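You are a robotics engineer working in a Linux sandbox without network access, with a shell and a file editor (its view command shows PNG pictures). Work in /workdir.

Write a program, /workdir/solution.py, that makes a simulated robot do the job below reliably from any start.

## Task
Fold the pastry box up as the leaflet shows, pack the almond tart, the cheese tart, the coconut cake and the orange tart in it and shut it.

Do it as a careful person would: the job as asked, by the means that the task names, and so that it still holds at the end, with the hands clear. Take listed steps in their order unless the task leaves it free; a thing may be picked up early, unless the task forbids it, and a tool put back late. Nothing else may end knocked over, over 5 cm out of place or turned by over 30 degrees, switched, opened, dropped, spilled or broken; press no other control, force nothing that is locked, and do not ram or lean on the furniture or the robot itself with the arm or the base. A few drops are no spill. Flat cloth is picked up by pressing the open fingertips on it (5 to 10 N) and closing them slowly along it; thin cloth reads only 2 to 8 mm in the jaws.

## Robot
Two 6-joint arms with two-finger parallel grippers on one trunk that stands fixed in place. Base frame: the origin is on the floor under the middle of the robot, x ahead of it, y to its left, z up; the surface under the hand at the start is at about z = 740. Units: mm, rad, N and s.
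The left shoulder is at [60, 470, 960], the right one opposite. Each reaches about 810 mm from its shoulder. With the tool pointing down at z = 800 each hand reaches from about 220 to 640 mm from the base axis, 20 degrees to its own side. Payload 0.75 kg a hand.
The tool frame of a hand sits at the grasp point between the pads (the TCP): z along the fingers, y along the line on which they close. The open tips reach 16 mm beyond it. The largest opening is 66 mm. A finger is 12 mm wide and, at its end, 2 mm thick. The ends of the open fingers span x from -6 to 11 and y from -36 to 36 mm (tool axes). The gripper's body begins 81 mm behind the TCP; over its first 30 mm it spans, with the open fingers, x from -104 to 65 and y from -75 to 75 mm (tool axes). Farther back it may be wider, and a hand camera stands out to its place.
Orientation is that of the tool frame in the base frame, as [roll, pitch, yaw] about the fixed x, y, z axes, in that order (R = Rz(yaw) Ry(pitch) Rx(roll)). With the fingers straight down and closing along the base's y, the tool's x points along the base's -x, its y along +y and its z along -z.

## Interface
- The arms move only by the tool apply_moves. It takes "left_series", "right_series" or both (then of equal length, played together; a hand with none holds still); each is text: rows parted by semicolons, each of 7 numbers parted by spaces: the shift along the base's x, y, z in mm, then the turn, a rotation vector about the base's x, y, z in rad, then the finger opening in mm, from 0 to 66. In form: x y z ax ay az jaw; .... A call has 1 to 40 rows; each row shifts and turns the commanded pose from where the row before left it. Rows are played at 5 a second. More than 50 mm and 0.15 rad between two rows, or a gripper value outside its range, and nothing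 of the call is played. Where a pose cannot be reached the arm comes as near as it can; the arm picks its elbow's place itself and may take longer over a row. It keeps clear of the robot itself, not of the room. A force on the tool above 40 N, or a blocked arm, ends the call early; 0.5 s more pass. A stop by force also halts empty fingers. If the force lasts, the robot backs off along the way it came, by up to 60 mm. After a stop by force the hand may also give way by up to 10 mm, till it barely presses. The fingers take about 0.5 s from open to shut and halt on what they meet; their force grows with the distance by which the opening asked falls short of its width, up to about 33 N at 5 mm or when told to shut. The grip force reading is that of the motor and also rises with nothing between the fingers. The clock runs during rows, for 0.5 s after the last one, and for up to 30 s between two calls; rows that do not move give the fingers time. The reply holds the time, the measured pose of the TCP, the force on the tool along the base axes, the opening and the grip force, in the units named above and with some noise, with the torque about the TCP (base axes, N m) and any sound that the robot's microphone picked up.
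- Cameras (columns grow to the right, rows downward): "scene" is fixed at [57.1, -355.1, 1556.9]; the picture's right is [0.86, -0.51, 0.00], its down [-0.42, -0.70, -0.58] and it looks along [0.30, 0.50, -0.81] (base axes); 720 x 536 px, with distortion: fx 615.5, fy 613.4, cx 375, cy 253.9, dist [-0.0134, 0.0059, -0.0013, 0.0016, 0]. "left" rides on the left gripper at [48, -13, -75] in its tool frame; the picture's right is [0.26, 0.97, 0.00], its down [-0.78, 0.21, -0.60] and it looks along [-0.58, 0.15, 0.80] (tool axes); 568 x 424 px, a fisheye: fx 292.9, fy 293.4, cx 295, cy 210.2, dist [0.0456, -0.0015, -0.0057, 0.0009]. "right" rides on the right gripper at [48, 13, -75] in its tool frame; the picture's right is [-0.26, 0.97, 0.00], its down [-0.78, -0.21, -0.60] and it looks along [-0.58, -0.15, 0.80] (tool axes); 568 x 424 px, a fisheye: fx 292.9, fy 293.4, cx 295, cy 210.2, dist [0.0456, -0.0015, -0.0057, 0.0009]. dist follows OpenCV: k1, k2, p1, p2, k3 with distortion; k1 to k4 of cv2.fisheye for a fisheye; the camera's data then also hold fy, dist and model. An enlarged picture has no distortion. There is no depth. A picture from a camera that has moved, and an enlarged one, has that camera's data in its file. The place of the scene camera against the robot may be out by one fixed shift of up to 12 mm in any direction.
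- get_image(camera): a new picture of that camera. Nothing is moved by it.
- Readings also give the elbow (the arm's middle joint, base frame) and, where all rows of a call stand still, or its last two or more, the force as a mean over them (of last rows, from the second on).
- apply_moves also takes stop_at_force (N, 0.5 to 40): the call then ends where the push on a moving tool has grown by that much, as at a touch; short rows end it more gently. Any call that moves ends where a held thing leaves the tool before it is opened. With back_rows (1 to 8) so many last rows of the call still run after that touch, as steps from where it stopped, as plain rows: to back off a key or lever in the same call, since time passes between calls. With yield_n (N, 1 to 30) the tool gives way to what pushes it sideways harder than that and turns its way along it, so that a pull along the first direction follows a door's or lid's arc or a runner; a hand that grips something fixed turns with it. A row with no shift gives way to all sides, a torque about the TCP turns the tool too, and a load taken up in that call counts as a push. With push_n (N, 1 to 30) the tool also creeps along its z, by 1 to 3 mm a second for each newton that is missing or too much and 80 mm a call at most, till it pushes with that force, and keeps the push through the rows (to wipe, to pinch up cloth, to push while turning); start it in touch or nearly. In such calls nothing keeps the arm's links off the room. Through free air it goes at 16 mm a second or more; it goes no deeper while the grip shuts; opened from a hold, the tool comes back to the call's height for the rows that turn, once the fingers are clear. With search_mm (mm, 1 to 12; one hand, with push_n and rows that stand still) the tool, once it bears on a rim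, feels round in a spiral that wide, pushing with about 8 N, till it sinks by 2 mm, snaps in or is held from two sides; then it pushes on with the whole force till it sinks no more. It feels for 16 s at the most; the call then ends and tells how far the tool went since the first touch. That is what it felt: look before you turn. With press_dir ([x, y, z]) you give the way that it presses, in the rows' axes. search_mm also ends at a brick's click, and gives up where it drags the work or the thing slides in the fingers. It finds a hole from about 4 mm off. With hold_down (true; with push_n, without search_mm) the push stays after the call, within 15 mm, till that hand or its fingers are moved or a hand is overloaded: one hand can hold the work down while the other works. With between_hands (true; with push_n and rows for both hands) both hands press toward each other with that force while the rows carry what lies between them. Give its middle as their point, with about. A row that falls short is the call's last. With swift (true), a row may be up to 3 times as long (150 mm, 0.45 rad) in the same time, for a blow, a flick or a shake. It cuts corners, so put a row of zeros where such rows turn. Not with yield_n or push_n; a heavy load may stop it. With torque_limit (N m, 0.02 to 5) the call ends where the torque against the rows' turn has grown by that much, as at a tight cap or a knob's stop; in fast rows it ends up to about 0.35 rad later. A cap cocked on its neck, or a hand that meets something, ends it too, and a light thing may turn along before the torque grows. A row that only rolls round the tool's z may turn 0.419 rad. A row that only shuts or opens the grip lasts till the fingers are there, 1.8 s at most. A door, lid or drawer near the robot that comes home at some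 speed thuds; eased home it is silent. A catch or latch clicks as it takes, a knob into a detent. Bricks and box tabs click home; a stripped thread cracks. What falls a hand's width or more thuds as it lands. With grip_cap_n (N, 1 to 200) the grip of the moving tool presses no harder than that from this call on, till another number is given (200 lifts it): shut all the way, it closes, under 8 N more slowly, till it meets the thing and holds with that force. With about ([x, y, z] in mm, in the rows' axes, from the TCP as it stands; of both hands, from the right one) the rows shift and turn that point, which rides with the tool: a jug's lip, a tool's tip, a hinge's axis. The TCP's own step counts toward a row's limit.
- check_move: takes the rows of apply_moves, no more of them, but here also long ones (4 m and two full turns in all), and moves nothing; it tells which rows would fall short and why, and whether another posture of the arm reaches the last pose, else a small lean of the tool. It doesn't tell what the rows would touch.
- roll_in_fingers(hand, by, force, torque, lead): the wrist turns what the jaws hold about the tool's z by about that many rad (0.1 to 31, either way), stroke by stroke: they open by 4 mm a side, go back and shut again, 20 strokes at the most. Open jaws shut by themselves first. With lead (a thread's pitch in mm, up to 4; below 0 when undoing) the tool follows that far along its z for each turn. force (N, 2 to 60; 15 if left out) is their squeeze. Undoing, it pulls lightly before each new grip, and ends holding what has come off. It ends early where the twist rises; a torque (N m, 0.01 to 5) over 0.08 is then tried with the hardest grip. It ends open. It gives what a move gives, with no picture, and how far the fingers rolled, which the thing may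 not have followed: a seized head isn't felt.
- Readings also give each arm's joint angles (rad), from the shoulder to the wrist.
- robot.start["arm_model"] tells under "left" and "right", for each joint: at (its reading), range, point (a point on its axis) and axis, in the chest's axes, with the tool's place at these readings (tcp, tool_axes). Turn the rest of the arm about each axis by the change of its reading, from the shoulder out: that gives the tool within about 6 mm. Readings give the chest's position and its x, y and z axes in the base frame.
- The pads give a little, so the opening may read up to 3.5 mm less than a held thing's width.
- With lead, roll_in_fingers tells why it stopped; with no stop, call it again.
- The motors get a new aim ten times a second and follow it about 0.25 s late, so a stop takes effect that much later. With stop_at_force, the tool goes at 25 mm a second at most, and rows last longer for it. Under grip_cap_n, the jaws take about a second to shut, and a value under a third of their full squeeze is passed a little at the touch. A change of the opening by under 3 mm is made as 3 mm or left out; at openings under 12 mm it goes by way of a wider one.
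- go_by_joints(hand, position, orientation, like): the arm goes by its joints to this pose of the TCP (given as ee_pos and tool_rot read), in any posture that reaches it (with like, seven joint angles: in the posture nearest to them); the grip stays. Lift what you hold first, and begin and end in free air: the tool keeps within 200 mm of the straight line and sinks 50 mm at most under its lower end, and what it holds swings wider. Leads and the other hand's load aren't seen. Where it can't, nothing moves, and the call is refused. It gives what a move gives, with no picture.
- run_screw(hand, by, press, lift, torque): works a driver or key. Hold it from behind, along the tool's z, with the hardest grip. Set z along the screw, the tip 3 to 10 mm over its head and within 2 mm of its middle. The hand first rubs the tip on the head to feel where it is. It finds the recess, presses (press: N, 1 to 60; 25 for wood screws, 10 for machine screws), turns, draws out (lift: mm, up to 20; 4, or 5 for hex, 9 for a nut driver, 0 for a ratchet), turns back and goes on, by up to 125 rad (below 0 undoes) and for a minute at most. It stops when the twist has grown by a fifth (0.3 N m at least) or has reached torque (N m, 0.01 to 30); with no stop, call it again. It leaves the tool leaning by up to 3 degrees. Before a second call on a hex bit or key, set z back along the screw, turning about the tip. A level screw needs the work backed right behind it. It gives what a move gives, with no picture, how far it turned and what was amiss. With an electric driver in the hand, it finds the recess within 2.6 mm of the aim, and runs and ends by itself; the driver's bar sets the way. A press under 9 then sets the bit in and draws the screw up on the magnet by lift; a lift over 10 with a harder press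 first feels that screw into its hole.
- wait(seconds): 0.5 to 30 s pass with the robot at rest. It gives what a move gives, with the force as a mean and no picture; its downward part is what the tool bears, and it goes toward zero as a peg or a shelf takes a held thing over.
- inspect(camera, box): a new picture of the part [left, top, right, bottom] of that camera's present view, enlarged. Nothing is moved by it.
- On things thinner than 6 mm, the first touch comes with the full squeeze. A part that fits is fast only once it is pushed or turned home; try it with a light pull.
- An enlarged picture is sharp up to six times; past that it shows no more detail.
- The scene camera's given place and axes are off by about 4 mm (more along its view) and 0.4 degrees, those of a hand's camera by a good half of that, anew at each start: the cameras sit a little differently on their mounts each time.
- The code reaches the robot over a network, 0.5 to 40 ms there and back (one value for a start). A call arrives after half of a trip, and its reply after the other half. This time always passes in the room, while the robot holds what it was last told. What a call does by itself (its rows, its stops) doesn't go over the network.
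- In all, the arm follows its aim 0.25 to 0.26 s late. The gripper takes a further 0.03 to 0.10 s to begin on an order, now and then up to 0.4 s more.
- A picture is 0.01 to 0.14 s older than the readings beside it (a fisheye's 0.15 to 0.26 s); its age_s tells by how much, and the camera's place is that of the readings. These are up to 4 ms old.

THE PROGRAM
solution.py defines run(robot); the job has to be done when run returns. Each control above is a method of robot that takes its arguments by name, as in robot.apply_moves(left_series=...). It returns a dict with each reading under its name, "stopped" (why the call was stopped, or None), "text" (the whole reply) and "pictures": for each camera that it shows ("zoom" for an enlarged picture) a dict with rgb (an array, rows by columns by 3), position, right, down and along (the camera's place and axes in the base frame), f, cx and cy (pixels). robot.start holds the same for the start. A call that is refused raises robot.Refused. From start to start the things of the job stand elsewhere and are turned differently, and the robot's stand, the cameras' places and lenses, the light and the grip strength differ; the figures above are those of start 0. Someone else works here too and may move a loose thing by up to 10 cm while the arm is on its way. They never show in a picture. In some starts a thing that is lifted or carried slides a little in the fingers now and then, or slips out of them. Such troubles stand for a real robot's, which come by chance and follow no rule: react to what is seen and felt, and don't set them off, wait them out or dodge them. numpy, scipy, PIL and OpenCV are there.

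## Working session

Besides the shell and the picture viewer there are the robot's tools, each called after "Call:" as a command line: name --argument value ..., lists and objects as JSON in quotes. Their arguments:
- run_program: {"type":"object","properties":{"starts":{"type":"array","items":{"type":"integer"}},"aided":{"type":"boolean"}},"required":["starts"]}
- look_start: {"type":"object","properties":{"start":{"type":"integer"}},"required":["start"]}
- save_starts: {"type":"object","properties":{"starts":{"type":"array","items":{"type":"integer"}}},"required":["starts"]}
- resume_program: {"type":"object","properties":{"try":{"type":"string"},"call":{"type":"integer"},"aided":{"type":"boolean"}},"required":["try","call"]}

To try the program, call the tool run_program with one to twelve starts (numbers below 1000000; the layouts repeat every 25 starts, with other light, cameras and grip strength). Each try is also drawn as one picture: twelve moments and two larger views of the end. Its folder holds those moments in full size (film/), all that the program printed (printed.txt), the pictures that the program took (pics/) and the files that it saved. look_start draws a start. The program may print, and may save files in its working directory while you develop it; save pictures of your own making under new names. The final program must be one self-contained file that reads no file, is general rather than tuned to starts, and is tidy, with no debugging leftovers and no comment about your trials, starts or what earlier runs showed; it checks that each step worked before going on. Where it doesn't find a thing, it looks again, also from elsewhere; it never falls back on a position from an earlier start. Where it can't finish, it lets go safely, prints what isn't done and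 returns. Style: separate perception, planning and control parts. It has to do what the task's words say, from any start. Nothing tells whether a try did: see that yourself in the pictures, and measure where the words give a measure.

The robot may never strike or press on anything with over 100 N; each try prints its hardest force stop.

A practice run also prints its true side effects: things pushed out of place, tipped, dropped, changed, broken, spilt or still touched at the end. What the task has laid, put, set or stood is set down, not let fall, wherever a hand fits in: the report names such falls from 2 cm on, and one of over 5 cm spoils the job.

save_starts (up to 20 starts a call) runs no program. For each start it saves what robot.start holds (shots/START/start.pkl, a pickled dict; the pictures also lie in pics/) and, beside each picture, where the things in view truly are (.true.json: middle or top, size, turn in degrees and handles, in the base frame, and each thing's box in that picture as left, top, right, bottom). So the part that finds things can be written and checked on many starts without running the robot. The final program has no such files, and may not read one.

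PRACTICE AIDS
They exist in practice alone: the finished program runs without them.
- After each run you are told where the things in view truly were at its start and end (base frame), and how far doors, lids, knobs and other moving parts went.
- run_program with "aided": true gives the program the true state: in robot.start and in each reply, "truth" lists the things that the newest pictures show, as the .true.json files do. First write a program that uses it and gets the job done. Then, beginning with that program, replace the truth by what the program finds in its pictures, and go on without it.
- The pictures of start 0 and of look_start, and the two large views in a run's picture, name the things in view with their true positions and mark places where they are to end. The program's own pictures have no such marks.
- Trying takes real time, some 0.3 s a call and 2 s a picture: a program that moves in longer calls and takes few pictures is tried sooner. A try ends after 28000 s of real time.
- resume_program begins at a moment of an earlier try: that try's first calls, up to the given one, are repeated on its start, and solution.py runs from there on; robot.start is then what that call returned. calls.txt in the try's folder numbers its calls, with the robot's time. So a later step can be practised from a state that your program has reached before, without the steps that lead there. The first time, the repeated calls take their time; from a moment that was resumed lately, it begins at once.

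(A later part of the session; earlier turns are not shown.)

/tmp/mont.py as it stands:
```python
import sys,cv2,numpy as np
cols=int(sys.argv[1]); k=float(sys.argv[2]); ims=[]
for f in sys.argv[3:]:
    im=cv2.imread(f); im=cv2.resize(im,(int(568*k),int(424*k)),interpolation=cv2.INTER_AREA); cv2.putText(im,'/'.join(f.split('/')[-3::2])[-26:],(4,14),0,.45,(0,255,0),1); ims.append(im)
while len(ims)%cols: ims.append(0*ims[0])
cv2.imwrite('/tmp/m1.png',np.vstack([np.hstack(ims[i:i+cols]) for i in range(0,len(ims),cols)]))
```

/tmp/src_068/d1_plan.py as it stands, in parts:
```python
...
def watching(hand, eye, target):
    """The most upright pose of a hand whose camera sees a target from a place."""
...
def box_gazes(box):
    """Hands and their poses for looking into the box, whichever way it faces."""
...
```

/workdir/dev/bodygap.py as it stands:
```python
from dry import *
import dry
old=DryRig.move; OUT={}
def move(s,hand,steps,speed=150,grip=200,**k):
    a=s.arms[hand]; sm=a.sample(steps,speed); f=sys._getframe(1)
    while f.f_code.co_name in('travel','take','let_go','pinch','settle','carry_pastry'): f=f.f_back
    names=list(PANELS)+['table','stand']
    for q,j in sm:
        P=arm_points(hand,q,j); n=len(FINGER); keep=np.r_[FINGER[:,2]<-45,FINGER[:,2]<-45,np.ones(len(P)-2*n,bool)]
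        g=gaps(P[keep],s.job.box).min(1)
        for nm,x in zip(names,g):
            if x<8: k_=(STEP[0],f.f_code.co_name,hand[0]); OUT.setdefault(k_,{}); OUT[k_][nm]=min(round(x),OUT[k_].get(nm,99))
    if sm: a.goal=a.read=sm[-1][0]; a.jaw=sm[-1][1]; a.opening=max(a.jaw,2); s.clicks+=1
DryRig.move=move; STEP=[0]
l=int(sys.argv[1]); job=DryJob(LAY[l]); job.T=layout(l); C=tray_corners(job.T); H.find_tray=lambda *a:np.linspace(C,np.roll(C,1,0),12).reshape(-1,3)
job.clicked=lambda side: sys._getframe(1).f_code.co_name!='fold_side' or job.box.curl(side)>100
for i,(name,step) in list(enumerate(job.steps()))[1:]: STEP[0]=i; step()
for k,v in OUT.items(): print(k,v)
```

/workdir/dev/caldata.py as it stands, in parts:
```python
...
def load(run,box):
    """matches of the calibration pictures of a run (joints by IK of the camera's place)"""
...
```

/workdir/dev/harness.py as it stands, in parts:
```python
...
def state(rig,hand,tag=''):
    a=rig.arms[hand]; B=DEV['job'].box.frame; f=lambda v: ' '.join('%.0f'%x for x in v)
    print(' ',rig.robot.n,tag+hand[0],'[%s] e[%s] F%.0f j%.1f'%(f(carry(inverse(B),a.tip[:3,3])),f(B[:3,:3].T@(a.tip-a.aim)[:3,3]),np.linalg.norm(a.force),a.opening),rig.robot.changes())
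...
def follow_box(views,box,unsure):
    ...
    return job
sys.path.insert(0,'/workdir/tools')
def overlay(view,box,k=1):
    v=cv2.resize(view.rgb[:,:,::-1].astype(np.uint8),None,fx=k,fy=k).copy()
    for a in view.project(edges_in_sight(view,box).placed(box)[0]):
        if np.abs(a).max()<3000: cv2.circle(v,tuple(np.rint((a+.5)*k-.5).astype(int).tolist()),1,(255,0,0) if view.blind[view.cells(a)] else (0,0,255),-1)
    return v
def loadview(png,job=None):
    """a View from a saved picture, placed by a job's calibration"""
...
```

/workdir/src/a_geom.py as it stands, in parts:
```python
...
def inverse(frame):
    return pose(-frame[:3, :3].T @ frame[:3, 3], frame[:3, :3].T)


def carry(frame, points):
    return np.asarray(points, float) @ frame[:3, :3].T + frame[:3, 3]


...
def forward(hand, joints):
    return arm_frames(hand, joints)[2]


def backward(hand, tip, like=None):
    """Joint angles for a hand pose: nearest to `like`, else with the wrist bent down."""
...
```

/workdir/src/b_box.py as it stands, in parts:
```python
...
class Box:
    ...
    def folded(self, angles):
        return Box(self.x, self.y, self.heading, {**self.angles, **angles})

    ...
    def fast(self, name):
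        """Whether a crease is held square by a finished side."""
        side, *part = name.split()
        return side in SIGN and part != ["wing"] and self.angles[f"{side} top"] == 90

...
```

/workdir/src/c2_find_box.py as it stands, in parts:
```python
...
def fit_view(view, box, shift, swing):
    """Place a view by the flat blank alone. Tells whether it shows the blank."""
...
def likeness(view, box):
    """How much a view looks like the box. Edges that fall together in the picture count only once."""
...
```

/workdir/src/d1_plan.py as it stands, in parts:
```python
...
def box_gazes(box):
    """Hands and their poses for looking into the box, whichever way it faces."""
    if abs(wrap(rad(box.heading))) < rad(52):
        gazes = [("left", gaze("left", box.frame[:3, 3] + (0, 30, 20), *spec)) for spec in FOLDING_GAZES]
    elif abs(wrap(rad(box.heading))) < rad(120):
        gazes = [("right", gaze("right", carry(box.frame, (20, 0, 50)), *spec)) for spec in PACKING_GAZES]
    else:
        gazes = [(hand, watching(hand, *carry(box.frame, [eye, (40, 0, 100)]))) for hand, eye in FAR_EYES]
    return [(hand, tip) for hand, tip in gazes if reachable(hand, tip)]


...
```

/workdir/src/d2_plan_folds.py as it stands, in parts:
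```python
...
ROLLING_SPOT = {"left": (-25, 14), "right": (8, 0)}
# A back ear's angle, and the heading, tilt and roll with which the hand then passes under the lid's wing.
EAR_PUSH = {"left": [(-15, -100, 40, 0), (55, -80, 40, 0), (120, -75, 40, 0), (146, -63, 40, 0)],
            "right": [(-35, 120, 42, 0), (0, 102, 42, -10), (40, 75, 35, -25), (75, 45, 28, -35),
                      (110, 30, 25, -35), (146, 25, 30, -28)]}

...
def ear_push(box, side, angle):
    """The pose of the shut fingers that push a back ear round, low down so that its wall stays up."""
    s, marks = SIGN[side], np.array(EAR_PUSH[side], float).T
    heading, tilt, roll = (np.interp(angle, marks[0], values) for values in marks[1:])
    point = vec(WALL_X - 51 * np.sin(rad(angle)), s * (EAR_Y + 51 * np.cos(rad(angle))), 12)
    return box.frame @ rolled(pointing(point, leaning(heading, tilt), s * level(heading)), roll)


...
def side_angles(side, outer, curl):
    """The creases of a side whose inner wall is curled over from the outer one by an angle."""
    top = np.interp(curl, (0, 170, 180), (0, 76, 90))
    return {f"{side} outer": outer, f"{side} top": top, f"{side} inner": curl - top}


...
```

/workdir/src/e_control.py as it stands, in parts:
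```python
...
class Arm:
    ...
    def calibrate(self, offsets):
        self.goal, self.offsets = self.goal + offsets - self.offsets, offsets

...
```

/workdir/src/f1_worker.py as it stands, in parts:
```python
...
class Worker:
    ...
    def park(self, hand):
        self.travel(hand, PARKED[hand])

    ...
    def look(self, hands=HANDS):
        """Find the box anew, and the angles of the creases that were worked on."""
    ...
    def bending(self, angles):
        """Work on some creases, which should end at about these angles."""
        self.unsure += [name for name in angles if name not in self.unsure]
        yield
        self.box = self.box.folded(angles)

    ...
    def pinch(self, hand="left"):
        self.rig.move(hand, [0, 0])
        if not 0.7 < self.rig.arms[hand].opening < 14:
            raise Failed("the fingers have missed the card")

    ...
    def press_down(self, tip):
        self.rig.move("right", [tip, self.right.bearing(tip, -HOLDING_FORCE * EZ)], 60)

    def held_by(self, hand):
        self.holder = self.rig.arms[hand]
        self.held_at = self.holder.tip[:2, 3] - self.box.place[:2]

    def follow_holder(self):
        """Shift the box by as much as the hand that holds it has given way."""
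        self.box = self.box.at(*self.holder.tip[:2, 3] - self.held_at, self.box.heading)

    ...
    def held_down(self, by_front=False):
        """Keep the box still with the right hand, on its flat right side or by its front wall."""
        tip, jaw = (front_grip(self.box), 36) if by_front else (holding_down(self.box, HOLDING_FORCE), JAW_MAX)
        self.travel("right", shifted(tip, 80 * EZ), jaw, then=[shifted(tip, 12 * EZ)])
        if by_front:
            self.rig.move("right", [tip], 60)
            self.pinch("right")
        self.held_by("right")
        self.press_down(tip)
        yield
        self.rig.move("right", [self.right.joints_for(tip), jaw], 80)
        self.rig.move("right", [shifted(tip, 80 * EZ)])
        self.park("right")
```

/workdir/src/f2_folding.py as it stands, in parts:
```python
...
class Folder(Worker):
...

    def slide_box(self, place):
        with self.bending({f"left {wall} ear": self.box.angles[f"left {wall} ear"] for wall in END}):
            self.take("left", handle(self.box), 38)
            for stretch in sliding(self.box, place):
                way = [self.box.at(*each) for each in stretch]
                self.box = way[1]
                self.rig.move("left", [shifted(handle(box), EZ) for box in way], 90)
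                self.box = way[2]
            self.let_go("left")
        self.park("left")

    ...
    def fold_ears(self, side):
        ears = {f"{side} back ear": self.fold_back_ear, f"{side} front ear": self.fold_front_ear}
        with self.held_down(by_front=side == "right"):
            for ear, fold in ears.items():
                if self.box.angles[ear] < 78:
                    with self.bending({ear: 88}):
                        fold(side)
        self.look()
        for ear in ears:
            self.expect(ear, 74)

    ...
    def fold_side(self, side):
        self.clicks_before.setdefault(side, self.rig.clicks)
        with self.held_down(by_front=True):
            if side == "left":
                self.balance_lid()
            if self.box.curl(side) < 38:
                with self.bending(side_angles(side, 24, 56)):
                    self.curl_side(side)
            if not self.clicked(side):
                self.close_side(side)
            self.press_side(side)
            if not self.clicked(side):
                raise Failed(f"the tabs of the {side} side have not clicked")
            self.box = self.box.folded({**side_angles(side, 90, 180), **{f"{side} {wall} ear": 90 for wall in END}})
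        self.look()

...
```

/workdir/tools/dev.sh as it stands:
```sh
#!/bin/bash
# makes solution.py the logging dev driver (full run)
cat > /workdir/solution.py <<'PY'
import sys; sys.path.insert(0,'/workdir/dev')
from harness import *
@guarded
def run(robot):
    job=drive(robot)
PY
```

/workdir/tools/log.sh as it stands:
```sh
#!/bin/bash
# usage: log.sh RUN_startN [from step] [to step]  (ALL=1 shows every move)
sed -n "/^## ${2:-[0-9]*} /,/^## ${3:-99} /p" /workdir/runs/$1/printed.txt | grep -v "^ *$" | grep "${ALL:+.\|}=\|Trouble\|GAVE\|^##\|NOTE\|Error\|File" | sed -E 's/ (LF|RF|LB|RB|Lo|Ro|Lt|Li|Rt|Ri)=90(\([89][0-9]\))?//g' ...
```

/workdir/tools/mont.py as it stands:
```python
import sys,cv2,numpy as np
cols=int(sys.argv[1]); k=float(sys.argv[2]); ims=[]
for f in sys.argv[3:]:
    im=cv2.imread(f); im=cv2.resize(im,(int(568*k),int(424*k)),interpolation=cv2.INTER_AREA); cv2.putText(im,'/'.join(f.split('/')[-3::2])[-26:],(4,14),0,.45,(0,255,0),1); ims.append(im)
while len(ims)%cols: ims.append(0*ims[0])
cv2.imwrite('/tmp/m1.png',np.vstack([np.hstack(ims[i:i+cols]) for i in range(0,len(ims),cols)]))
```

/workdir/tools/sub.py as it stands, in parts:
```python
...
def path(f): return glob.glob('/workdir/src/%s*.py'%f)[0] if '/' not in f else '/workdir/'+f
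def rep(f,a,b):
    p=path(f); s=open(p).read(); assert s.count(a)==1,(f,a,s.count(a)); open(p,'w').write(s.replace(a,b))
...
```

```bash
cd /workdir && grep -v "^ *$" runs/077_start27/printed.txt | cut -c1-420; ls runs/076_start27/pics | grep png | tail -14 | tr '\n' ' '; ls runs/077_start27/pics | grep png | tail -3
```

```text
time: 741.5
left_ee_pos: [414.1, 91.6, 867.6]
left_tool_rot: [3.136, 0.202, -0.133]
left_contact_force: [-12.5, 12.3, -0.4]
left_ft_torque: [-0.03, -0.29, 0.02]
left_opening: 41.9
left_finger_force: 0.1
left_joint angles: [0.771, 0.796, 0.0, 0.99, 0.124, 1.515, -2.52]
left_elbow: [243.9, 292.0, 1127.1]
left hand out of reach, approached as far as the arm can: row 6 (row 6: the arm would meet the other arm; short by 6.0 mm and 0.017 rad)
right_ee_pos: [440.1, -5.2, 936.3]
right_tool_rot: [-3.0, -0.024, -1.033]
right_contact_force: [-1.1, -0.8, 3.2]
right_ft_torque: [-0.16, 0.12, -0.04]
right_opening: 65.9
right_finger_force: 0.0
right_joint angles: [0.911, 0.963, 0.0, 0.433, -0.075, 1.621, -1.21]
right_elbow: [232.0, -249.2, 1082.0]
left joints allow a turn about the tool's z of: [0.524, -5.585]
chest position: [-0.2, 0.0, 960.0]
chest axes: [[1.0, 0.0, 0.0], [0.0, 1.0, 0.0], [0.0, 0.0, 1.0]]
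stops so far: 1
box=(370,161,741,165,0) F=91.0 B=88.7 LF=89.6 RF=87.1 LB=89.6 Lo=89.6 Lt=93.1 Li=86.2 Lw=1.3 alm=(345,-190,755,0) che=(345,-280,755,0) coc=(445,-190,755,0) ora=(445,-280,755,0)
335_left.png 338_right.png 366_left.png 370_right.png 416_left.png 419_right.png 430_left.png 433_right.png 445_left.png 448_right.png 459_left.png 462_right.png 474_left.png 477_right.png 423_scene.png
424_left.png
425_right.png
```

```bash
cd /workdir; python3 - <<'EOF'
import cv2,numpy as np
ims=[cv2.imread('/workdir/runs/076_start27/pics/%s.png'%n) for n in ('366_left','416_left')]
cv2.imwrite('/tmp/m1.png',np.hstack([cv2.resize(i[110:400,170:440],None,fx=2,fy=2,interpolation=cv2.INTER_CUBIC) for i in ims]))
EOF
```

```text
(no output)
```

View /tmp/m1.png

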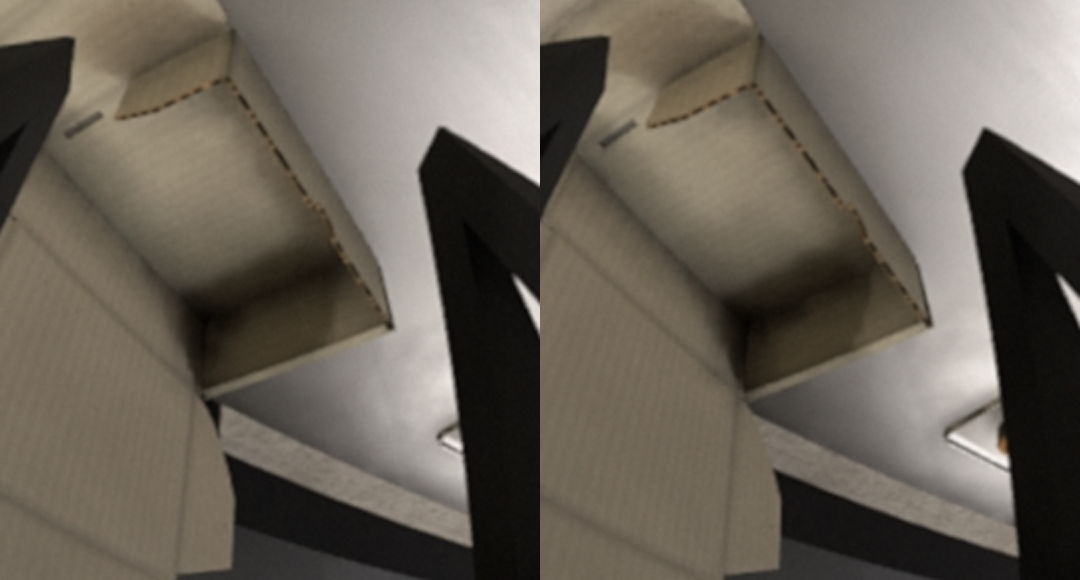

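```bash
cd /workdir && tools/py tools/mont.py 2 1 runs/076_start27/pics/366_left.png runs/076_start27/pics/370_right.png
```

```text
(no output)
```

View /tmp/m1.png

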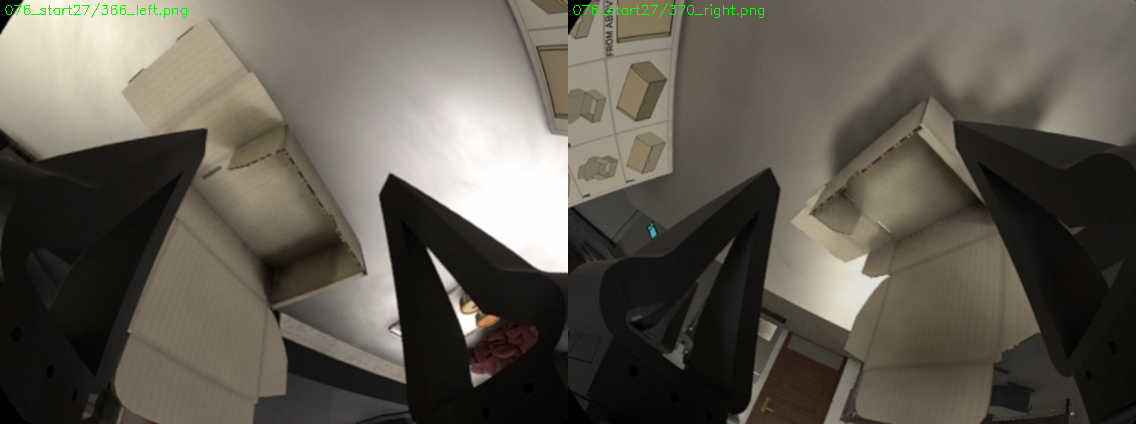

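```bash
cd /workdir; sed -n 88,198p src/c2_find_box.py; sed -n '/^def agreement/,/^def /p' src/c1_views.py
```

```text
    def __init__(self, values):
        rows = np.reshape(values, (4, 6))
        self.offsets, self.mounts = dict(zip(HANDS, rows)), dict(zip(HANDS, rows[2:]))

    def place(self, view):
        true = forward(view.camera, view.joints + self.offsets[view.camera])
        view.frame = true @ inverse(forward(view.camera, view.joints)) @ view.read @ nudge(self.mounts[view.camera])
        return view


def calibrate(views, box):
    """The calibration and the blank's place that agree with views placed by the blank, and how well each agrees."""
    seen = [inverse(view.frame) @ box.frame for view in views]
    corners = vec((0, 150, 0), (0, -150, 0), (200, 0, 0), (-100, 0, 0))
    mounts = [(*fit_mount([view for view in views if view.camera == hand]), 0, 0, 0) for hand in HANDS]

    def apply(values):
        calibration = Calibration(values[4:])
        for view in views:
            calibration.place(view)
        return box.at(*values[:3])

    def corner_misses(values):
        goal = carry(apply(values).frame, corners)
        return np.ravel([carry(view.frame @ local, corners) - goal for view, local in zip(views, seen)])

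    def edge_misses(values):
        blank, bloom = apply(values), values[3]
        return np.concatenate([match.misses(blank) for match in matches]) + bloom

    values = prior = np.concatenate([(box.x, box.y, box.heading), np.zeros(13), *mounts])
    spread = np.concatenate([(50, 50, 20, 0.3), Calibration.SPREAD])
    for tolerance in (20, 8, 3):
        values = solve(corner_misses, values, prior, spread * tolerance, tolerance)
    for reach in (5, 3, 2.5):
        matches = [Match(view, apply(values), reach) for view in views]
        values = solve(edge_misses, values, prior, spread / 2, 1.0, rounds=3)
    blank = apply(values)
    return Calibration(values[4:]), blank, np.array([agreement([match], blank) for match in matches])


def agreement(matches, box):
    """The share of the box's edges in sight that the pictures bear out."""
    hits = sum(np.sum(np.abs(match.misses(box)) < 1.5) for match in matches)
    return hits / max(sum(len(match.expected) for match in matches), 100)


def likeness(view, box):
    """How much a view looks like the box. Edges that fall together in the picture count only once."""
    points, tangents = edges_in_sight(view, box).placed(box)
    support, shown = view.support(points, tangents, 2)
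    pixels = view.project(points)
    pairs = KDTree(pixels).query_pairs(9, output_type="ndarray")
    nearness = np.exp(-np.sum((pixels[pairs[:, 0]] - pixels[pairs[:, 1]]) ** 2, 1) / 30)
    return np.sum((support - 0.15 * shown) / (1 + np.bincount(pairs.ravel(), nearness.repeat(2), len(pixels))))


def likely_angles(views, box, creases):
    """The box with these creases at the angles where the pictures most look like it."""
    def score(trial):
        surprise = sum(min(abs(trial.angles[name] - box.angles[name]), 30) for name in creases)
        return sum(likeness(view, trial) for view in views) - 0.05 * surprise

    def swept(best, order):
        for name in order:
            low, high = CREASE_RANGE[name.split()[-1]]
            best = max((best.folded({name: angle}) for angle in np.arange(low, high + 1, 3.0)), key=score)
        return best

    curled = [box.folded(side_angles(side, outer, curl)) for side in SIGN if f"{side} outer" in creases
              for outer in range(0, 91, 5) for curl in range(0, 181, 9)]
    start = max([box, *curled], key=score)
    return max((swept(start, order) for order in {tuple(creases), tuple(creases[::-1])}), key=score)


def refine(views, box, reaches, creases=(), panels=NAMES):
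    """The box with its place, its raised walls and these creases fitted to the edges nearby, and how well it agrees."""
    bent = [name for name in NAMES if name in creases or name in END and box.angles[name]]
    values = prior = vec(box.x, box.y, box.heading, *(box.angles[name] for name in bent))
    spread = vec(20, 20, 10, *[4] * len(bent))

    def built(values):
        return box.at(*values[:3]).folded(dict(zip(bent, values[3:])))

    def misses(values):
        trial = built(values)
        return np.concatenate([match.misses(trial) for match in matches])

    for reach in reaches:
        matches = [Match(view, built(values), reach, panels) for view in views]
        values = solve(misses, values, prior, spread, reach / 3, rounds=2)
    return built(values), agreement(matches, built(values))


def follow_box(views, box, creases):
    """The box as the views show it now, with these creases sought anew, and how well it agrees."""
    creases = [name for name in NAMES if name in creases and not box.fast(name)]
    sure = [name for name in NAMES if not hangs_on(name, creases)]

    def fitted(trial, panels):
        trial = likely_angles(views, refine(views, trial, (9, 6, 4), panels=panels)[0], creases)
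        return refine(views, trial, (6, 4, 3, 3), creases)

    fits = []
    for *search, panels in ((20, 7.5, 1, 5.0, NAMES), (25, 7.5, 2, 5.0, sure), (126, 35, 3, 7.0, NAMES), (126, 35, 2, 7.0, sure)):
        fits += [fitted(place, panels) for place in likely_places(views, box, *search, panels)]
        best = max(fits, key=lambda fit: sum(likeness(view, fit[0]) for view in views))
        if best[1] > 0.76:
            break
    return best
```

```bash
cd /workdir && cat > dev/recal.py <<'EOF'
"""recal(run, (x,y,heading)): a job-like object with the calibration redone from a run's saved pictures"""
from harness import *
import types
def recal(run,place):
    f='/workdir/runs/%s/recal.pkl'%run
    if os.path.exists(f): return pickle.load(open(f,'rb'))
    none=types.SimpleNamespace(calibration=types.SimpleNamespace(place=lambda v:v))
    pics=[p for p in sorted(glob.glob('/workdir/runs/%s/pics/*.png'%run)) if 'scene' not in p and '/000_' not in p][:14]
    box=Box(*place); views=[v for v in (loadview(p,none) for p in pics) if fit_view(v,box,70,12.5)]
    cal,box,ag=calibrate(views,box); job=types.SimpleNamespace(calibration=cal,box=box); pickle.dump(job,open(f,'wb')); return job
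EOF
cat > /tmp/c.py <<'EOF'
from recal import *
job=recal('076_start27',(382,119,27)); print(job.box.place)
vs=[loadview('/workdir/runs/076_start27/pics/%s.png'%n,job) for n in('366_left','370_right')]
box=Box(*RIGHT_SIDE_PLACE,{'back':90,'front':90,**side_angles('left',90,180),'left front ear':90,'left back ear':90,'right front ear':88,'right back ear':88})
b,a=follow_box(vs,box,['right front ear','right back ear']); print(a,vec(*b.place),{k:round(v) for k,v in b.angles.items() if 'right' in k})
for ang in range(-20,110,8): print(ang,[round(likeness(v,b.folded({'right back ear':ang}))-likeness(v,b),1) for v in vs],end='; ')
cv2.imwrite('/tmp/m1.png',np.hstack([overlay(vs[0],b,2)[100:600,200:700],overlay(vs[1],b,2)[200:700,400:900]]))
EOF
tools/py /tmp/c.py | sed 's/np.float64//g'
```

```text
((385.27966410642813), (124.32176433363435), (27.054364967909436))
0.7275510204081632 [ 361.3  196.8 -196.4] {'right back ear': 86, 'right front ear': 88, 'right wing': 0, 'right outer': 0, 'right top': 0, 'right inner': 0}
-20 [(0.1), (-1.0)]; -12 [(0.1), (-0.6)]; -4 [(0.1), (0.6)]; 4 [(0.1), (1.0)]; 12 [(0.1), (0.4)]; 20 [(0.1), (-0.5)]; 28 [(0.1), (-1.0)]; 36 [(0.1), (-1.3)]; 44 [(0.1), (-1.4)]; 52 [(0.1), (-1.4)]; 60 [(0.1), (-1.2)]; 68 [(0.1), (-1.0)]; 76 [(-0.1), (-0.3)]; 84 [(0.0), (0.0)]; 92 [(-0.1), (-0.1)]; 100 [(-1.3), (-0.4)]; 108 [(-1.6), (-1.2)]; 
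```

View /tmp/m1.png

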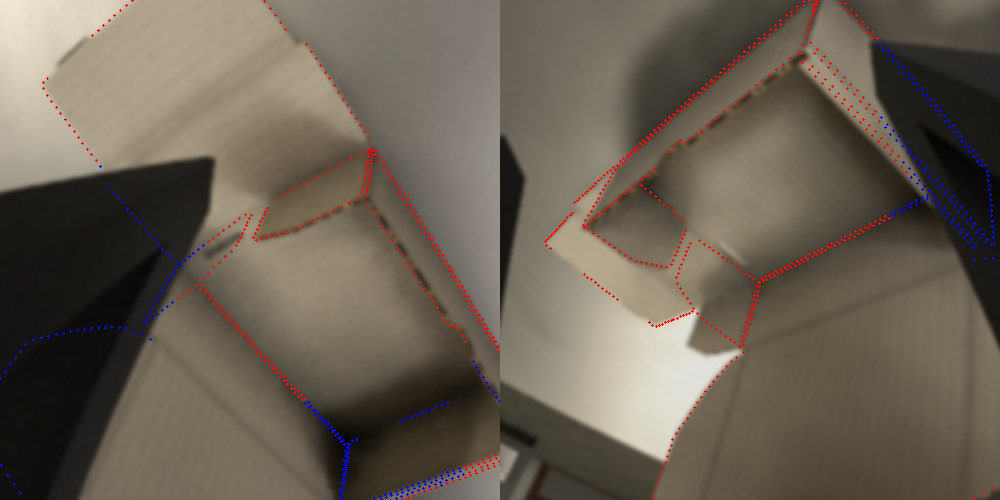

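```bash
cd /workdir && sed -n 41,56p src/b_box.py; for r in 074_start10 074_start12 074_start16 074_start18 074_start21; do W=150 tools/log.sh $r 9 10 | grep LOOK | tail -1 | cut -c12-120;  ALL=1 W=110 tools/log.sh $r 10 11 | grep " l \[" | head -5 | sed 's/ F[0-9]* j0.0//' | cut -c8-70 | paste -sd'|'; done
```

```text
    }
    ear = np.array([(70, EAR_Y), (125.7, EAR_Y), (123.4, 127.4), (110, EAR_EDGE), (73.7, EAR_EDGE), (70, 149)])
    wing = np.array([(130.5, WING_Y), (250, WING_Y), (232.5, WING_EDGE), (186, WING_EDGE),
                     (157, 115), (143, 104), (134.5, 92.5)])
    for side, s in SIGN.items():
        for wall, end in END.items():
            panels[f"{side} {wall} ear"] = Panel(wall, (0, s * EAR_Y), s * EX, ear * (end, s))
        panels[f"{side} wing"] = Panel("lid", (0, s * WING_Y), s * EX, wing * (1, s))
        parent = "floor"
        for part, y0, x0, y1, x1 in (("outer", OUTER_Y, 68.2, TOP_Y, 68.2), ("top", TOP_Y, 64, INNER_Y, 64),
                                     ("inner", INNER_Y, 64, SIDE_EDGE, 61.2)):
            outline = [(-x0, s * y0), (x0, s * y0), (x1, s * y1), (-x1, s * y1)]
            panels[f"{side} {part}"] = Panel(parent, (0, s * y0), s * EX, outline)
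            parent = f"{side} {part}"
    return panels

0.80 [ 358.3  193.9 -197. ] [356. 198. 164.] F=87(89) B=91(89) lid=-4(0) RF=-12(-10) RB=-14(-12) 0.4s
 [39 -136 12] e[0 -3 -0] RB=38.0| [15 -102 12] e[-1 -1 -0] RB=81.7| [23 -63 12] e[-0 -1 0] B=88.9 RB=122.9| [36 -47 12] e[-1 1 0] RB=147.2|ait l [36 -46 12] e[-2 1 -0] 
0.77 [ 358.7  196.7 -196.7] [358. 198. 163.] F=90 B=90 RF=-15(-13) RB=-14(-12) 0.3s
 [39 -135 11] e[0 -2 -1] RB=37.8| [17 -103 13] e[0 -2 1] RB=77.4| [23 -62 12] e[-1 -0 0] RB=118.4| [36 -48 13] e[-2 -0 1] RB=140.1|ait l [36 -47 13] e[-2 0 1] box=(355,195,742,164,0)
0.73 [ 357.9  196.2 -196.4] [362. 196. 164.] F=91 B=88 lid=2 RF=-16(-13) RB=-30(-28) 3.1s
 [46 -136 13] e[-1 1 1] RB=28.1| [15 -107 12] e[-3 -1 0] RB=70.6| [20 -63 12] e[-3 0 0] RB=115.6| [35 -48 12] e[-3 -0 -0] RB=140.0|ait l [34 -48 12] e[-4 0 0] box=(359,190,742,165,0)
0.76 [ 359.3  195.6 -196.8] [358. 198. 164.] F=92(90) B=91 RF=-21(-15) RB=-20 2.5s
 [41 -136 12] e[-0 -1 0] RB=32.3| [14 -106 13] e[-3 -3 1] RB=73.0| [20 -61 13] e[-3 2 1] box=(356,192,742,165,0) RB=118.1| [35 -47 13] e[-3 1 1] RB=140.9|ait l [34 -47 13] e[-3 1 1] 
0.85 [ 360.7  196.3 -196.6] [368. 195. 164.] F=89 B=93(90) lid=-4(0) RF=-16(-14) RB=-21(-19) 0.3s
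 [43 -136 12] e[1 -1 -0] RB=33.3| [16 -105 12] e[-1 -2 0] RB=74.5| [22 -63 13] e[-2 -1 1] RB=116.8| [36 -47 13] e[-1 0 1] RB=141.5|ait l [36 -47 13] e[-2 1 1] 
```

```bash
cd /workdir && sed -n 288,320p runs/076_start27/calls.txt | awk '{printf "%s:%s%s ", $1,$2,substr($4,1,1)}'; cat > /tmp/c.py <<'EOF'
from recal import *
job=recal('076_start27',(382,119,27))
vs=[loadview('/workdir/runs/076_start27/pics/%s.png'%n,job) for n in('335_left','338_right')]
box=Box(*RIGHT_SIDE_PLACE,{'back':90,'front':90,**side_angles('left',90,180),'left front ear':90,'left back ear':90,'right front ear':-14,'right back ear':-14})
b,a=follow_box(vs,box,['right front ear','right back ear']); print(a,vec(*b.place),{k:round(v) for k,v in b.angles.items() if 'right' in k})
cv2.imwrite('/tmp/m1.png',np.hstack([overlay(vs[0],b,1),overlay(vs[1],b,2)[240:664,400:900]]))
EOF
tools/py /tmp/c.py
```

```text
288:545.2a 289:547.3a 290:554.0a 291:559.2a 292:560.2w 293:560.2g 294:564.1a 295:565.1w 296:565.1g 297:572.0a 298:573.2a 299:573.9a 300:575.2a 301:577.1a 302:584.0a 303:585.1a 304:586.8a 305:588.1a 306:589.4a 307:590.4a 308:601.9w 309:604.2a 310:608.2a 311:609.4a 312:610.7a 313:616.0a 314:627.5w 315:630.0a 316:631.5a 317:633.6a 318:634.8a 319:638.4a 320:642.9a 0.7892156862745098 [ 359.2  198.7 -197.4] {'right back ear': -14, 'right front ear': -10, 'right wing': 0, 'right outer': 0, 'right top': 0, 'right inner': 0}
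```

```bash
cd /workdir && cat > solution.py <<'EOF'
import sys; sys.path.insert(0,'/workdir/dev')
from recal import *
@guarded
def run(robot):
    s=Spy(robot); job=DEV['job']=Job(s); c=recal('076_start27',0).calibration
    for h in HANDS: job.rig.arms[h].offsets=c.offsets[h]; job.rig.arms[h].goal=job.rig.arms[h].joints
    for c in ('scene','left','right'): s.get_image(camera=c)
    job.box=Box(359.2,198.7,-197.4); state(job.rig,'left'); state(job.rig,'right')
EOF
```

```text
(no output)
```

Call:
resume_program --try "076_start27" --call 304 --aided true

```text
start 27: the program ran to its end; ended at 587 s after 3 calls; force stops 0; side effects: pastry box front is still touched; pastry box right back ear is still touched; picture: runs/078_start27/film.png
truly, at the start (base frame, mm): pastry box middle [382.0, 119.0, 741.0], turned -63.0 degrees; almond tart middle [345.0, -190.0, 755.0], turned 0.0 degrees; pastry box inside top [386.0, 121.0, 743.0], turned -63.0 degrees; cheese tart middle [345.0, -280.0, 755.0], turned 40.0 degrees; coconut cake middle [445.0, -190.0, 755.0], turned 80.0 degrees; orange tart middle [445.0, -280.0, 755.0], turned 120.0 degrees; red staff t-shirt middle [438.0, -487.0, 784.0], its own corners (two of the hem, then the upper outer ends) [[429.0, -393.0, 744.0], [457.0, -497.0, 742.0], [308.0, -406.0, 752.0], [497.0, -417.0, 741.0]], the middle of its top edge [405.0, -598.0, 745.0], 12% lying open; pastry box front wall middle [296.0, 76.0, 741.0], turned to 0.0 degrees (shut 90.0, open 0.0); pastry box right front ear middle [350.0, -31.0, 741.0], turned to -0.0 degrees (shut 90.0, open 0.0); small baking tray middle [395.0, -235.0, 745.0], turned -90.0 degrees; pastry box right outer wall middle [438.0, 8.0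, 741.0], turned to 0.0 degrees (shut 90.0, open 0.0); pastry box right wall top middle [453.0, -22.0, 741.0], turned to 0.0 degrees (shut 90.0, open 0.0); pastry box back wall middle [469.0, 163.0, 741.0], turned to -0.0 degrees (shut 90.0, open 0.0); pastry box left front ear middle [243.0, 184.0, 741.0], turned to -0.0 degrees (shut 90.0, open 0.0); pastry box right inner wall middle [468.0, -52.0, 741.0], turned to 0.0 degrees (shut 90.0, open 0.0); pastry box left outer wall middle [327.0, 230.0, 741.0], turned to 0.0 degrees (shut 90.0, open 0.0)
truly, at the end (base frame, mm): pastry box middle [354.0, 186.0, 742.0], turned 74.0 degrees; almond tart middle [345.0, -190.0, 755.0], turned 0.0 degrees; pastry box inside top [350.0, 187.0, 743.0], turned 74.0 degrees; cheese tart middle [345.0, -280.0, 755.0], turned 40.0 degrees; pastry box right wall top middle [399.0, 338.0, 742.0], turned to 0.3 degrees (shut 90.0, open 0.0); pastry box right back ear middle [335.0, 314.0, 771.0], turned to 25.1 degrees (shut 90.0, open 0.0); pastry box right inner wall middle [408.0, 369.0, 742.0], turned to 0.3 degrees (shut 90.0, open 0.0); pastry box right outer wall middle [389.0, 305.0, 742.0], turned to 0.1 degrees (shut 90.0, open 0.0); pastry box front wall middle [417.0, 167.0, 772.0], turned to 91.3 degrees (shut 90.0, open 0.0); pastry box left front ear middle [363.0, 89.0, 770.0], turned to 89.6 degrees (shut 90.0, open 0.0); pastry box left wall top middle [328.0, 100.0, 802.0], turned to 93.2 degrees (shut 90.0, open 0.0); pastry box left inner wall middle [330.0, 103.0, 772.0], turned to 86.1 degrees (shut 90.0, open 0.0); pastry box left outer wall middle [327.0, 96.0, 772.0], turned to 89.6 degrees (shut 90.0, open 0.0); pastry box right front ear middle [456.0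, 280.0, 771.0], turned to -9.8 degrees (shut 90.0, open 0.0); pastry box right lid wing middle [317.0, 306.0, 869.0], turned to 0.1 degrees (shut 90.0, open 0.0); pastry box back wall middle [289.0, 205.0, 772.0], turned to 88.4 degrees (shut 90.0, open 0.0)
truly, parts that move: pastry box front wall turns from 90 (shut) to 0 (open) degrees: 0 at the start, 0 to 148.1 on the way, 91.3 at the end; pastry box right front ear turns from 90 (shut) to 0 (open) degrees: -0 at the start, -27.8 to 1.3 on the way, -9.8 at the end; pastry box right outer wall turns from 90 (shut) to 0 (open) degrees: 0 at the start, -0.1 to 2 on the way, 0.1 at the end; pastry box right wall top turns from 90 (shut) to 0 (open) degrees: 0 at the start, -0.6 to 0.3 on the way, 0.3 at the end; pastry box back wall turns from 90 (shut) to 0 (open) degrees: -0 at the start, -0 to 148.2 on the way, 88.4 at the end; pastry box left front ear turns from 90 (shut) to 0 (open) degrees: -0 at the start, -28.2 to 146.2 on the way, 89.6 at the end; pastry box right inner wall turns from 90 (shut) to 0 (open) degrees: 0 at the start, 0 to 0.6 on the way, 0.3 at the end; pastry box left outer wall turns from 90 (shut) to 0 (open) degrees: 0 at the start, 0 to 90.4 on the way, 89.6 at the end
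```

```bash
cd /workdir && grep -v "^ *$" runs/078_start27/printed.txt | cut -c1-260; tools/py tools/mont.py 1 1 $(ls runs/078_start27/pics/*left.png | tail -1)
```

```text
  3 l [39 -138 11] e[0 0 0] F8 j0.0 box=(354,186,742,164,0) F=91.3 B=88.4 LF=89.6 RF=-9.8 RB=25.1 Lo=89.6 Lt=93.2 Li=86.1 alm=(345,-190,755,0) che=(345,-280,755,0) coc=(445,-190,755,0) ora=(445,-280,755,0)
  3 r [-66 44 43] e[0 0 0] F24 j2.4 
```

```bash
cd /workdir && cat > /tmp/e1.py <<'EOF'
import sys; sys.path.insert(0,'/workdir/tools')
from sub import *
rep('f1','''            self.pinch("right")
        self.held_by("right")
        self.press_down(tip)
''','''            self.pinch("right")
            self.held_by("right")
            self.press_down(tip)
        else:
            self.press_down(tip)
            self.held_by("right")
''')
rep('f2','''                if self.box.angles[ear] < 78:
''','''                if self.box.angles[ear] < 78:
                    self.follow_holder()
''')
rep('f2','''    def slide_box(self, place):
''','''    def slide_box(self, place):
        self.park("right")
''')
rep('d2','''# A back ear's angle, and the heading, tilt and roll with which the hand then passes under the lid's wing.
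EAR_PUSH = {"left": [(-15, -100, 40, 0), (55, -80, 40, 0), (120, -75, 40, 0), (146, -63, 40, 0)],
            "right": [(-35, 120, 42, 0), (0, 102, 42, -10), (40, 75, 35, -25), (75, 45, 28, -35),
                      (110, 30, 25, -35), (146, 25, 30, -28)]}''','''# A back ear's angle, and the lever, heading, tilt and roll with which the hand then passes under the lid's wing.
EAR_PUSH = {"left": [(-15, 51, -100, 40, 0), (55, 51, -80, 40, 0), (120, 51, -75, 40, 0), (146, 51, -63, 40, 0)],
            "right": [(-35, 48, 120, 42, 0), (0, 48, 102, 42, -10), (40, 48, 75, 35, -25), (75, 48, 45, 28, -35),
                      (110, 49, 30, 25, -35), (146, 51, 25, 30, -28)]}''')
rep('d2','''    heading, tilt, roll = (np.interp(angle, marks[0], values) for values in marks[1:])
    point = vec(WALL_X - 51 * np.sin(rad(angle)), s * (EAR_Y + 51 * np.cos(rad(angle))), 12)''','''    lever, heading, tilt, roll = (np.interp(angle, marks[0], values) for values in marks[1:])
    point = vec(WALL_X - lever * np.sin(rad(angle)), s * (EAR_Y + lever * np.cos(rad(angle))), 12)''')
rep('d1','''        gazes = [(hand, watching(hand, *carry(box.frame, [eye, (40, 0, 100)]))) for hand, eye in FAR_EYES]''','''        target = (40, 0, 100) if box.fast("right outer") else (30, -80, 50)
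        gazes = [(hand, watching(hand, *carry(box.frame, [eye, target]))) for hand, eye in FAR_EYES]''')
EOF
python3 /tmp/e1.py; cat > /tmp/c.py <<'EOF'
from recal import *
job=recal('076_start27',0)
vs={h:loadview('/workdir/runs/076_start27/pics/%s.png'%n,job) for h,n in(('left','366_left'),('right','370_right'))}
box=Box(*RIGHT_SIDE_PLACE,{'back':90,'front':90,**side_angles('left',90,180),'left front ear':90,'left back ear':90,'right front ear':88,'right back ear':10})
ims=[]
for h,tip in box_gazes(box):
    v=copy.copy(vs[h]); v.frame=tip@inverse(forward(h,v.joints+job.calibration.offsets[h]))@v.frame; v.rgb=np.where(v.blind[...,None],40,220)*np.ones(3); ims.append(cv2.resize(overlay(v,box),None,fx=.7,fy=.7,interpolation=cv2.INTER_AREA)); print(h,deg(backward(h,tip)))
cv2.imwrite('/tmp/m1.png',np.hstack(ims))
EOF
tools/py /tmp/c.py; tools/py dev/bodygap.py 14 | grep back_ear
```

```text
left [  22.2   21.5   80.5   -0.    78.  -145.4]
right [ 54.8  48.   37.9  -1.4  74.1 -63.5]
right [ 58.7  37.4  57.9   0.   84.7 -26. ]
left [  13.5    8.7   99.3   -0.    72.  -112.9]
(7, 'fold_back_ear', 'l') {'left wing': 1}
(10, 'fold_back_ear', 'l') {'right wing': 5, 'front': 7, 'lid': 7}
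```

View /tmp/m1.png

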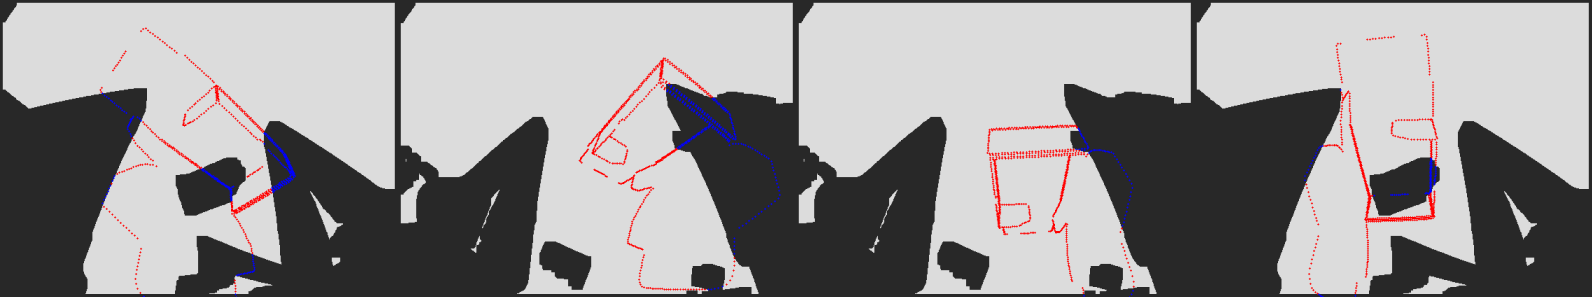

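```bash
cd /workdir && cat > /tmp/e1.py <<'EOF'
import sys; sys.path.insert(0,'/workdir/tools')
from sub import *
rep('d1','''        target = (40, 0, 100) if box.fast("right outer") else (30, -80, 50)
        gazes = [(hand, watching(hand, *carry(box.frame, [eye, target]))) for hand, eye in FAR_EYES]''','''        lid, ears = (40, 0, 100), (42, -88, 50)
        targets = {"left": lid if box.fast("right outer") else ears, "right": lid}
        gazes = [(hand, watching(hand, *carry(box.frame, [eye, targets[hand]]))) for hand, eye in FAR_EYES]''')
rep('f2','''        self.clicks_before.setdefault(side, self.rig.clicks)
''','''        ears = [f"{side} {wall} ear" for wall in END]
        if self.box.angles[f"{side} outer"] < 12 and min(self.box.angles[ear] for ear in ears) < 70:
            self.fold_ears(side)
        self.clicks_before.setdefault(side, self.rig.clicks)
''')
rep('f2','''                with self.bending(side_angles(side, 24, 56)):''','''                with self.bending({**side_angles(side, 24, 56), **dict.fromkeys(ears, 88)}):''')
rep('f2','''**{f"{side} {wall} ear": 90 for wall in END}})
        self.look()''','''**dict.fromkeys(ears, 90)})
        self.look()''')
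EOF
python3 /tmp/e1.py; cat dev/lookbench2.py; rm -rf /tmp/srcB; cp -r src /tmp/srcB; sed -i 's/- 0.05 \* surprise/- 0.025 * surprise/' /tmp/srcB/c2_find_box.py
```

```text
"""re-run follow_box on saved looks exactly as they were asked; report misfits against the truth"""
from harness import *
import harness as H
from multiprocessing import Pool
def one(f):
    vs,box,unsure,b0,T=loadlook(f)
    tr={n:T[k]['now'] for k,n in LONG.items() if k in T}
    box=Box(box.x,box.y,box.heading,box.angles)
    unsure=list(unsure)+[n for n,v in tr.items() if abs(v-box.angles[n])>20 and n not in unsure and n!='tuck']
    for s in SIGN:
        if s+' outer' in unsure: unsure+=[s+' top',s+' inner']
    t=time.time(); b,a=H._follow(vs,box,unsure); t=time.time()-t
    P=T['pastry box']; p=vec(*P['centre'][:2],P['yaw']+90); d=vec(*b.place)-p; d[2]=deg(wrap(rad(d[2]))); d0=vec(b0.x,b0.y)-p[:2]
    bad={n:'%.0f(%.0f)'%(b.angles[n],v) for n,v in tr.items() if (n in unsure or n in END) and abs(b.angles[n]-v)>6 and n.split()[-1] not in('top','inner')}
    return f[14:-4],a,d,d0,bad,t
if __name__=='__main__':
    fs=sorted(sum([glob.glob('/workdir/runs/%s*/look_*.pkl'%g) for g in sys.argv[1].split(',')],[]))
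    R=Pool(2).map(one,fs)
    for f,a,d,d0,bad,t in R:
        if bad or a<.7 or np.abs(d[:2]).max()>9 or abs(d[2])>2.5 or np.abs(d0).max()>9: print(f,'%.2f'%a,d,'old',d0,bad or '','%.0fs'%t)
    A=np.array([r[1] for r in R]); print(len(R),'t %.1f'%np.mean([r[5] for r in R]),'agreement pct',np.percentile(A*100,[1,5,10,25,50]))
```

```bash
cd /workdir; time tools/py dev/lookbench2.py 074 > /tmp/A.txt; SRC=/tmp/srcB tools/py dev/lookbench2.py 074 > /tmp/B.txt; for f in A B; do grep "{" /tmp/$f.txt | sed -E 's/\[[^]]*\]//g; s/old//' | cut -c4-110; tail -1 /tmp/$f.txt; done
```

```text
_start10/look_426 0.80    {'right wing': '81(74)'} 3s
_start10/look_461 0.78    {'lid': '-7(-0)'} 3s
_start10/look_469 0.76    {'lid': '-8(-0)'} 20s
_start10/look_493 0.77    {'lid': '-8(-1)'} 3s
_start10/look_514 0.81    {'lid': '-21(-13)'} 2s
_start12/look_640 0.64    {'lid': '84(91)'} 8s
_start14/look_460 0.76    {'right wing': '66(42)'} 3s
159 t 2.6 agreement pct [68.1 73.3 75.6 79.2 84.5]
_start10/look_426 0.80    {'right wing': '81(74)'} 3s
_start10/look_461 0.77    {'lid': '-7(-0)'} 3s
_start10/look_469 0.76    {'lid': '-8(-0)'} 21s
_start10/look_493 0.77    {'lid': '-8(-1)'} 3s
_start10/look_514 0.81    {'lid': '-21(-13)'} 2s
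_start12/look_640 0.64    {'lid': '84(91)'} 8s
_start14/look_460 0.76    {'right wing': '66(42)'} 3s
159 t 2.8 agreement pct [68.1 73.3 75.6 79.2 84.5]
real	3m31.342s
user	6m50.965s
sys	0m3.922s
```

```bash
cd /workdir && sed -i 's/- 0.05 \* surprise/- 0.025 * surprise/' src/c2_find_box.py && tools/py dev/dry.py 99 2 | tail -5 && tools/dev.sh
```

```text
   fold_front_ear l [36 31 99  0 50 81]  ARMS 6
   fold_front_ear l [ 33  28 105   0  47  17]  ARMS 5
   held_down r [ 57  59  53  21  30 -31]  ARMS 8
   held_down r [ 57  52  51  17  39 -25]  ARMS 9
t 882.8000000000002
```

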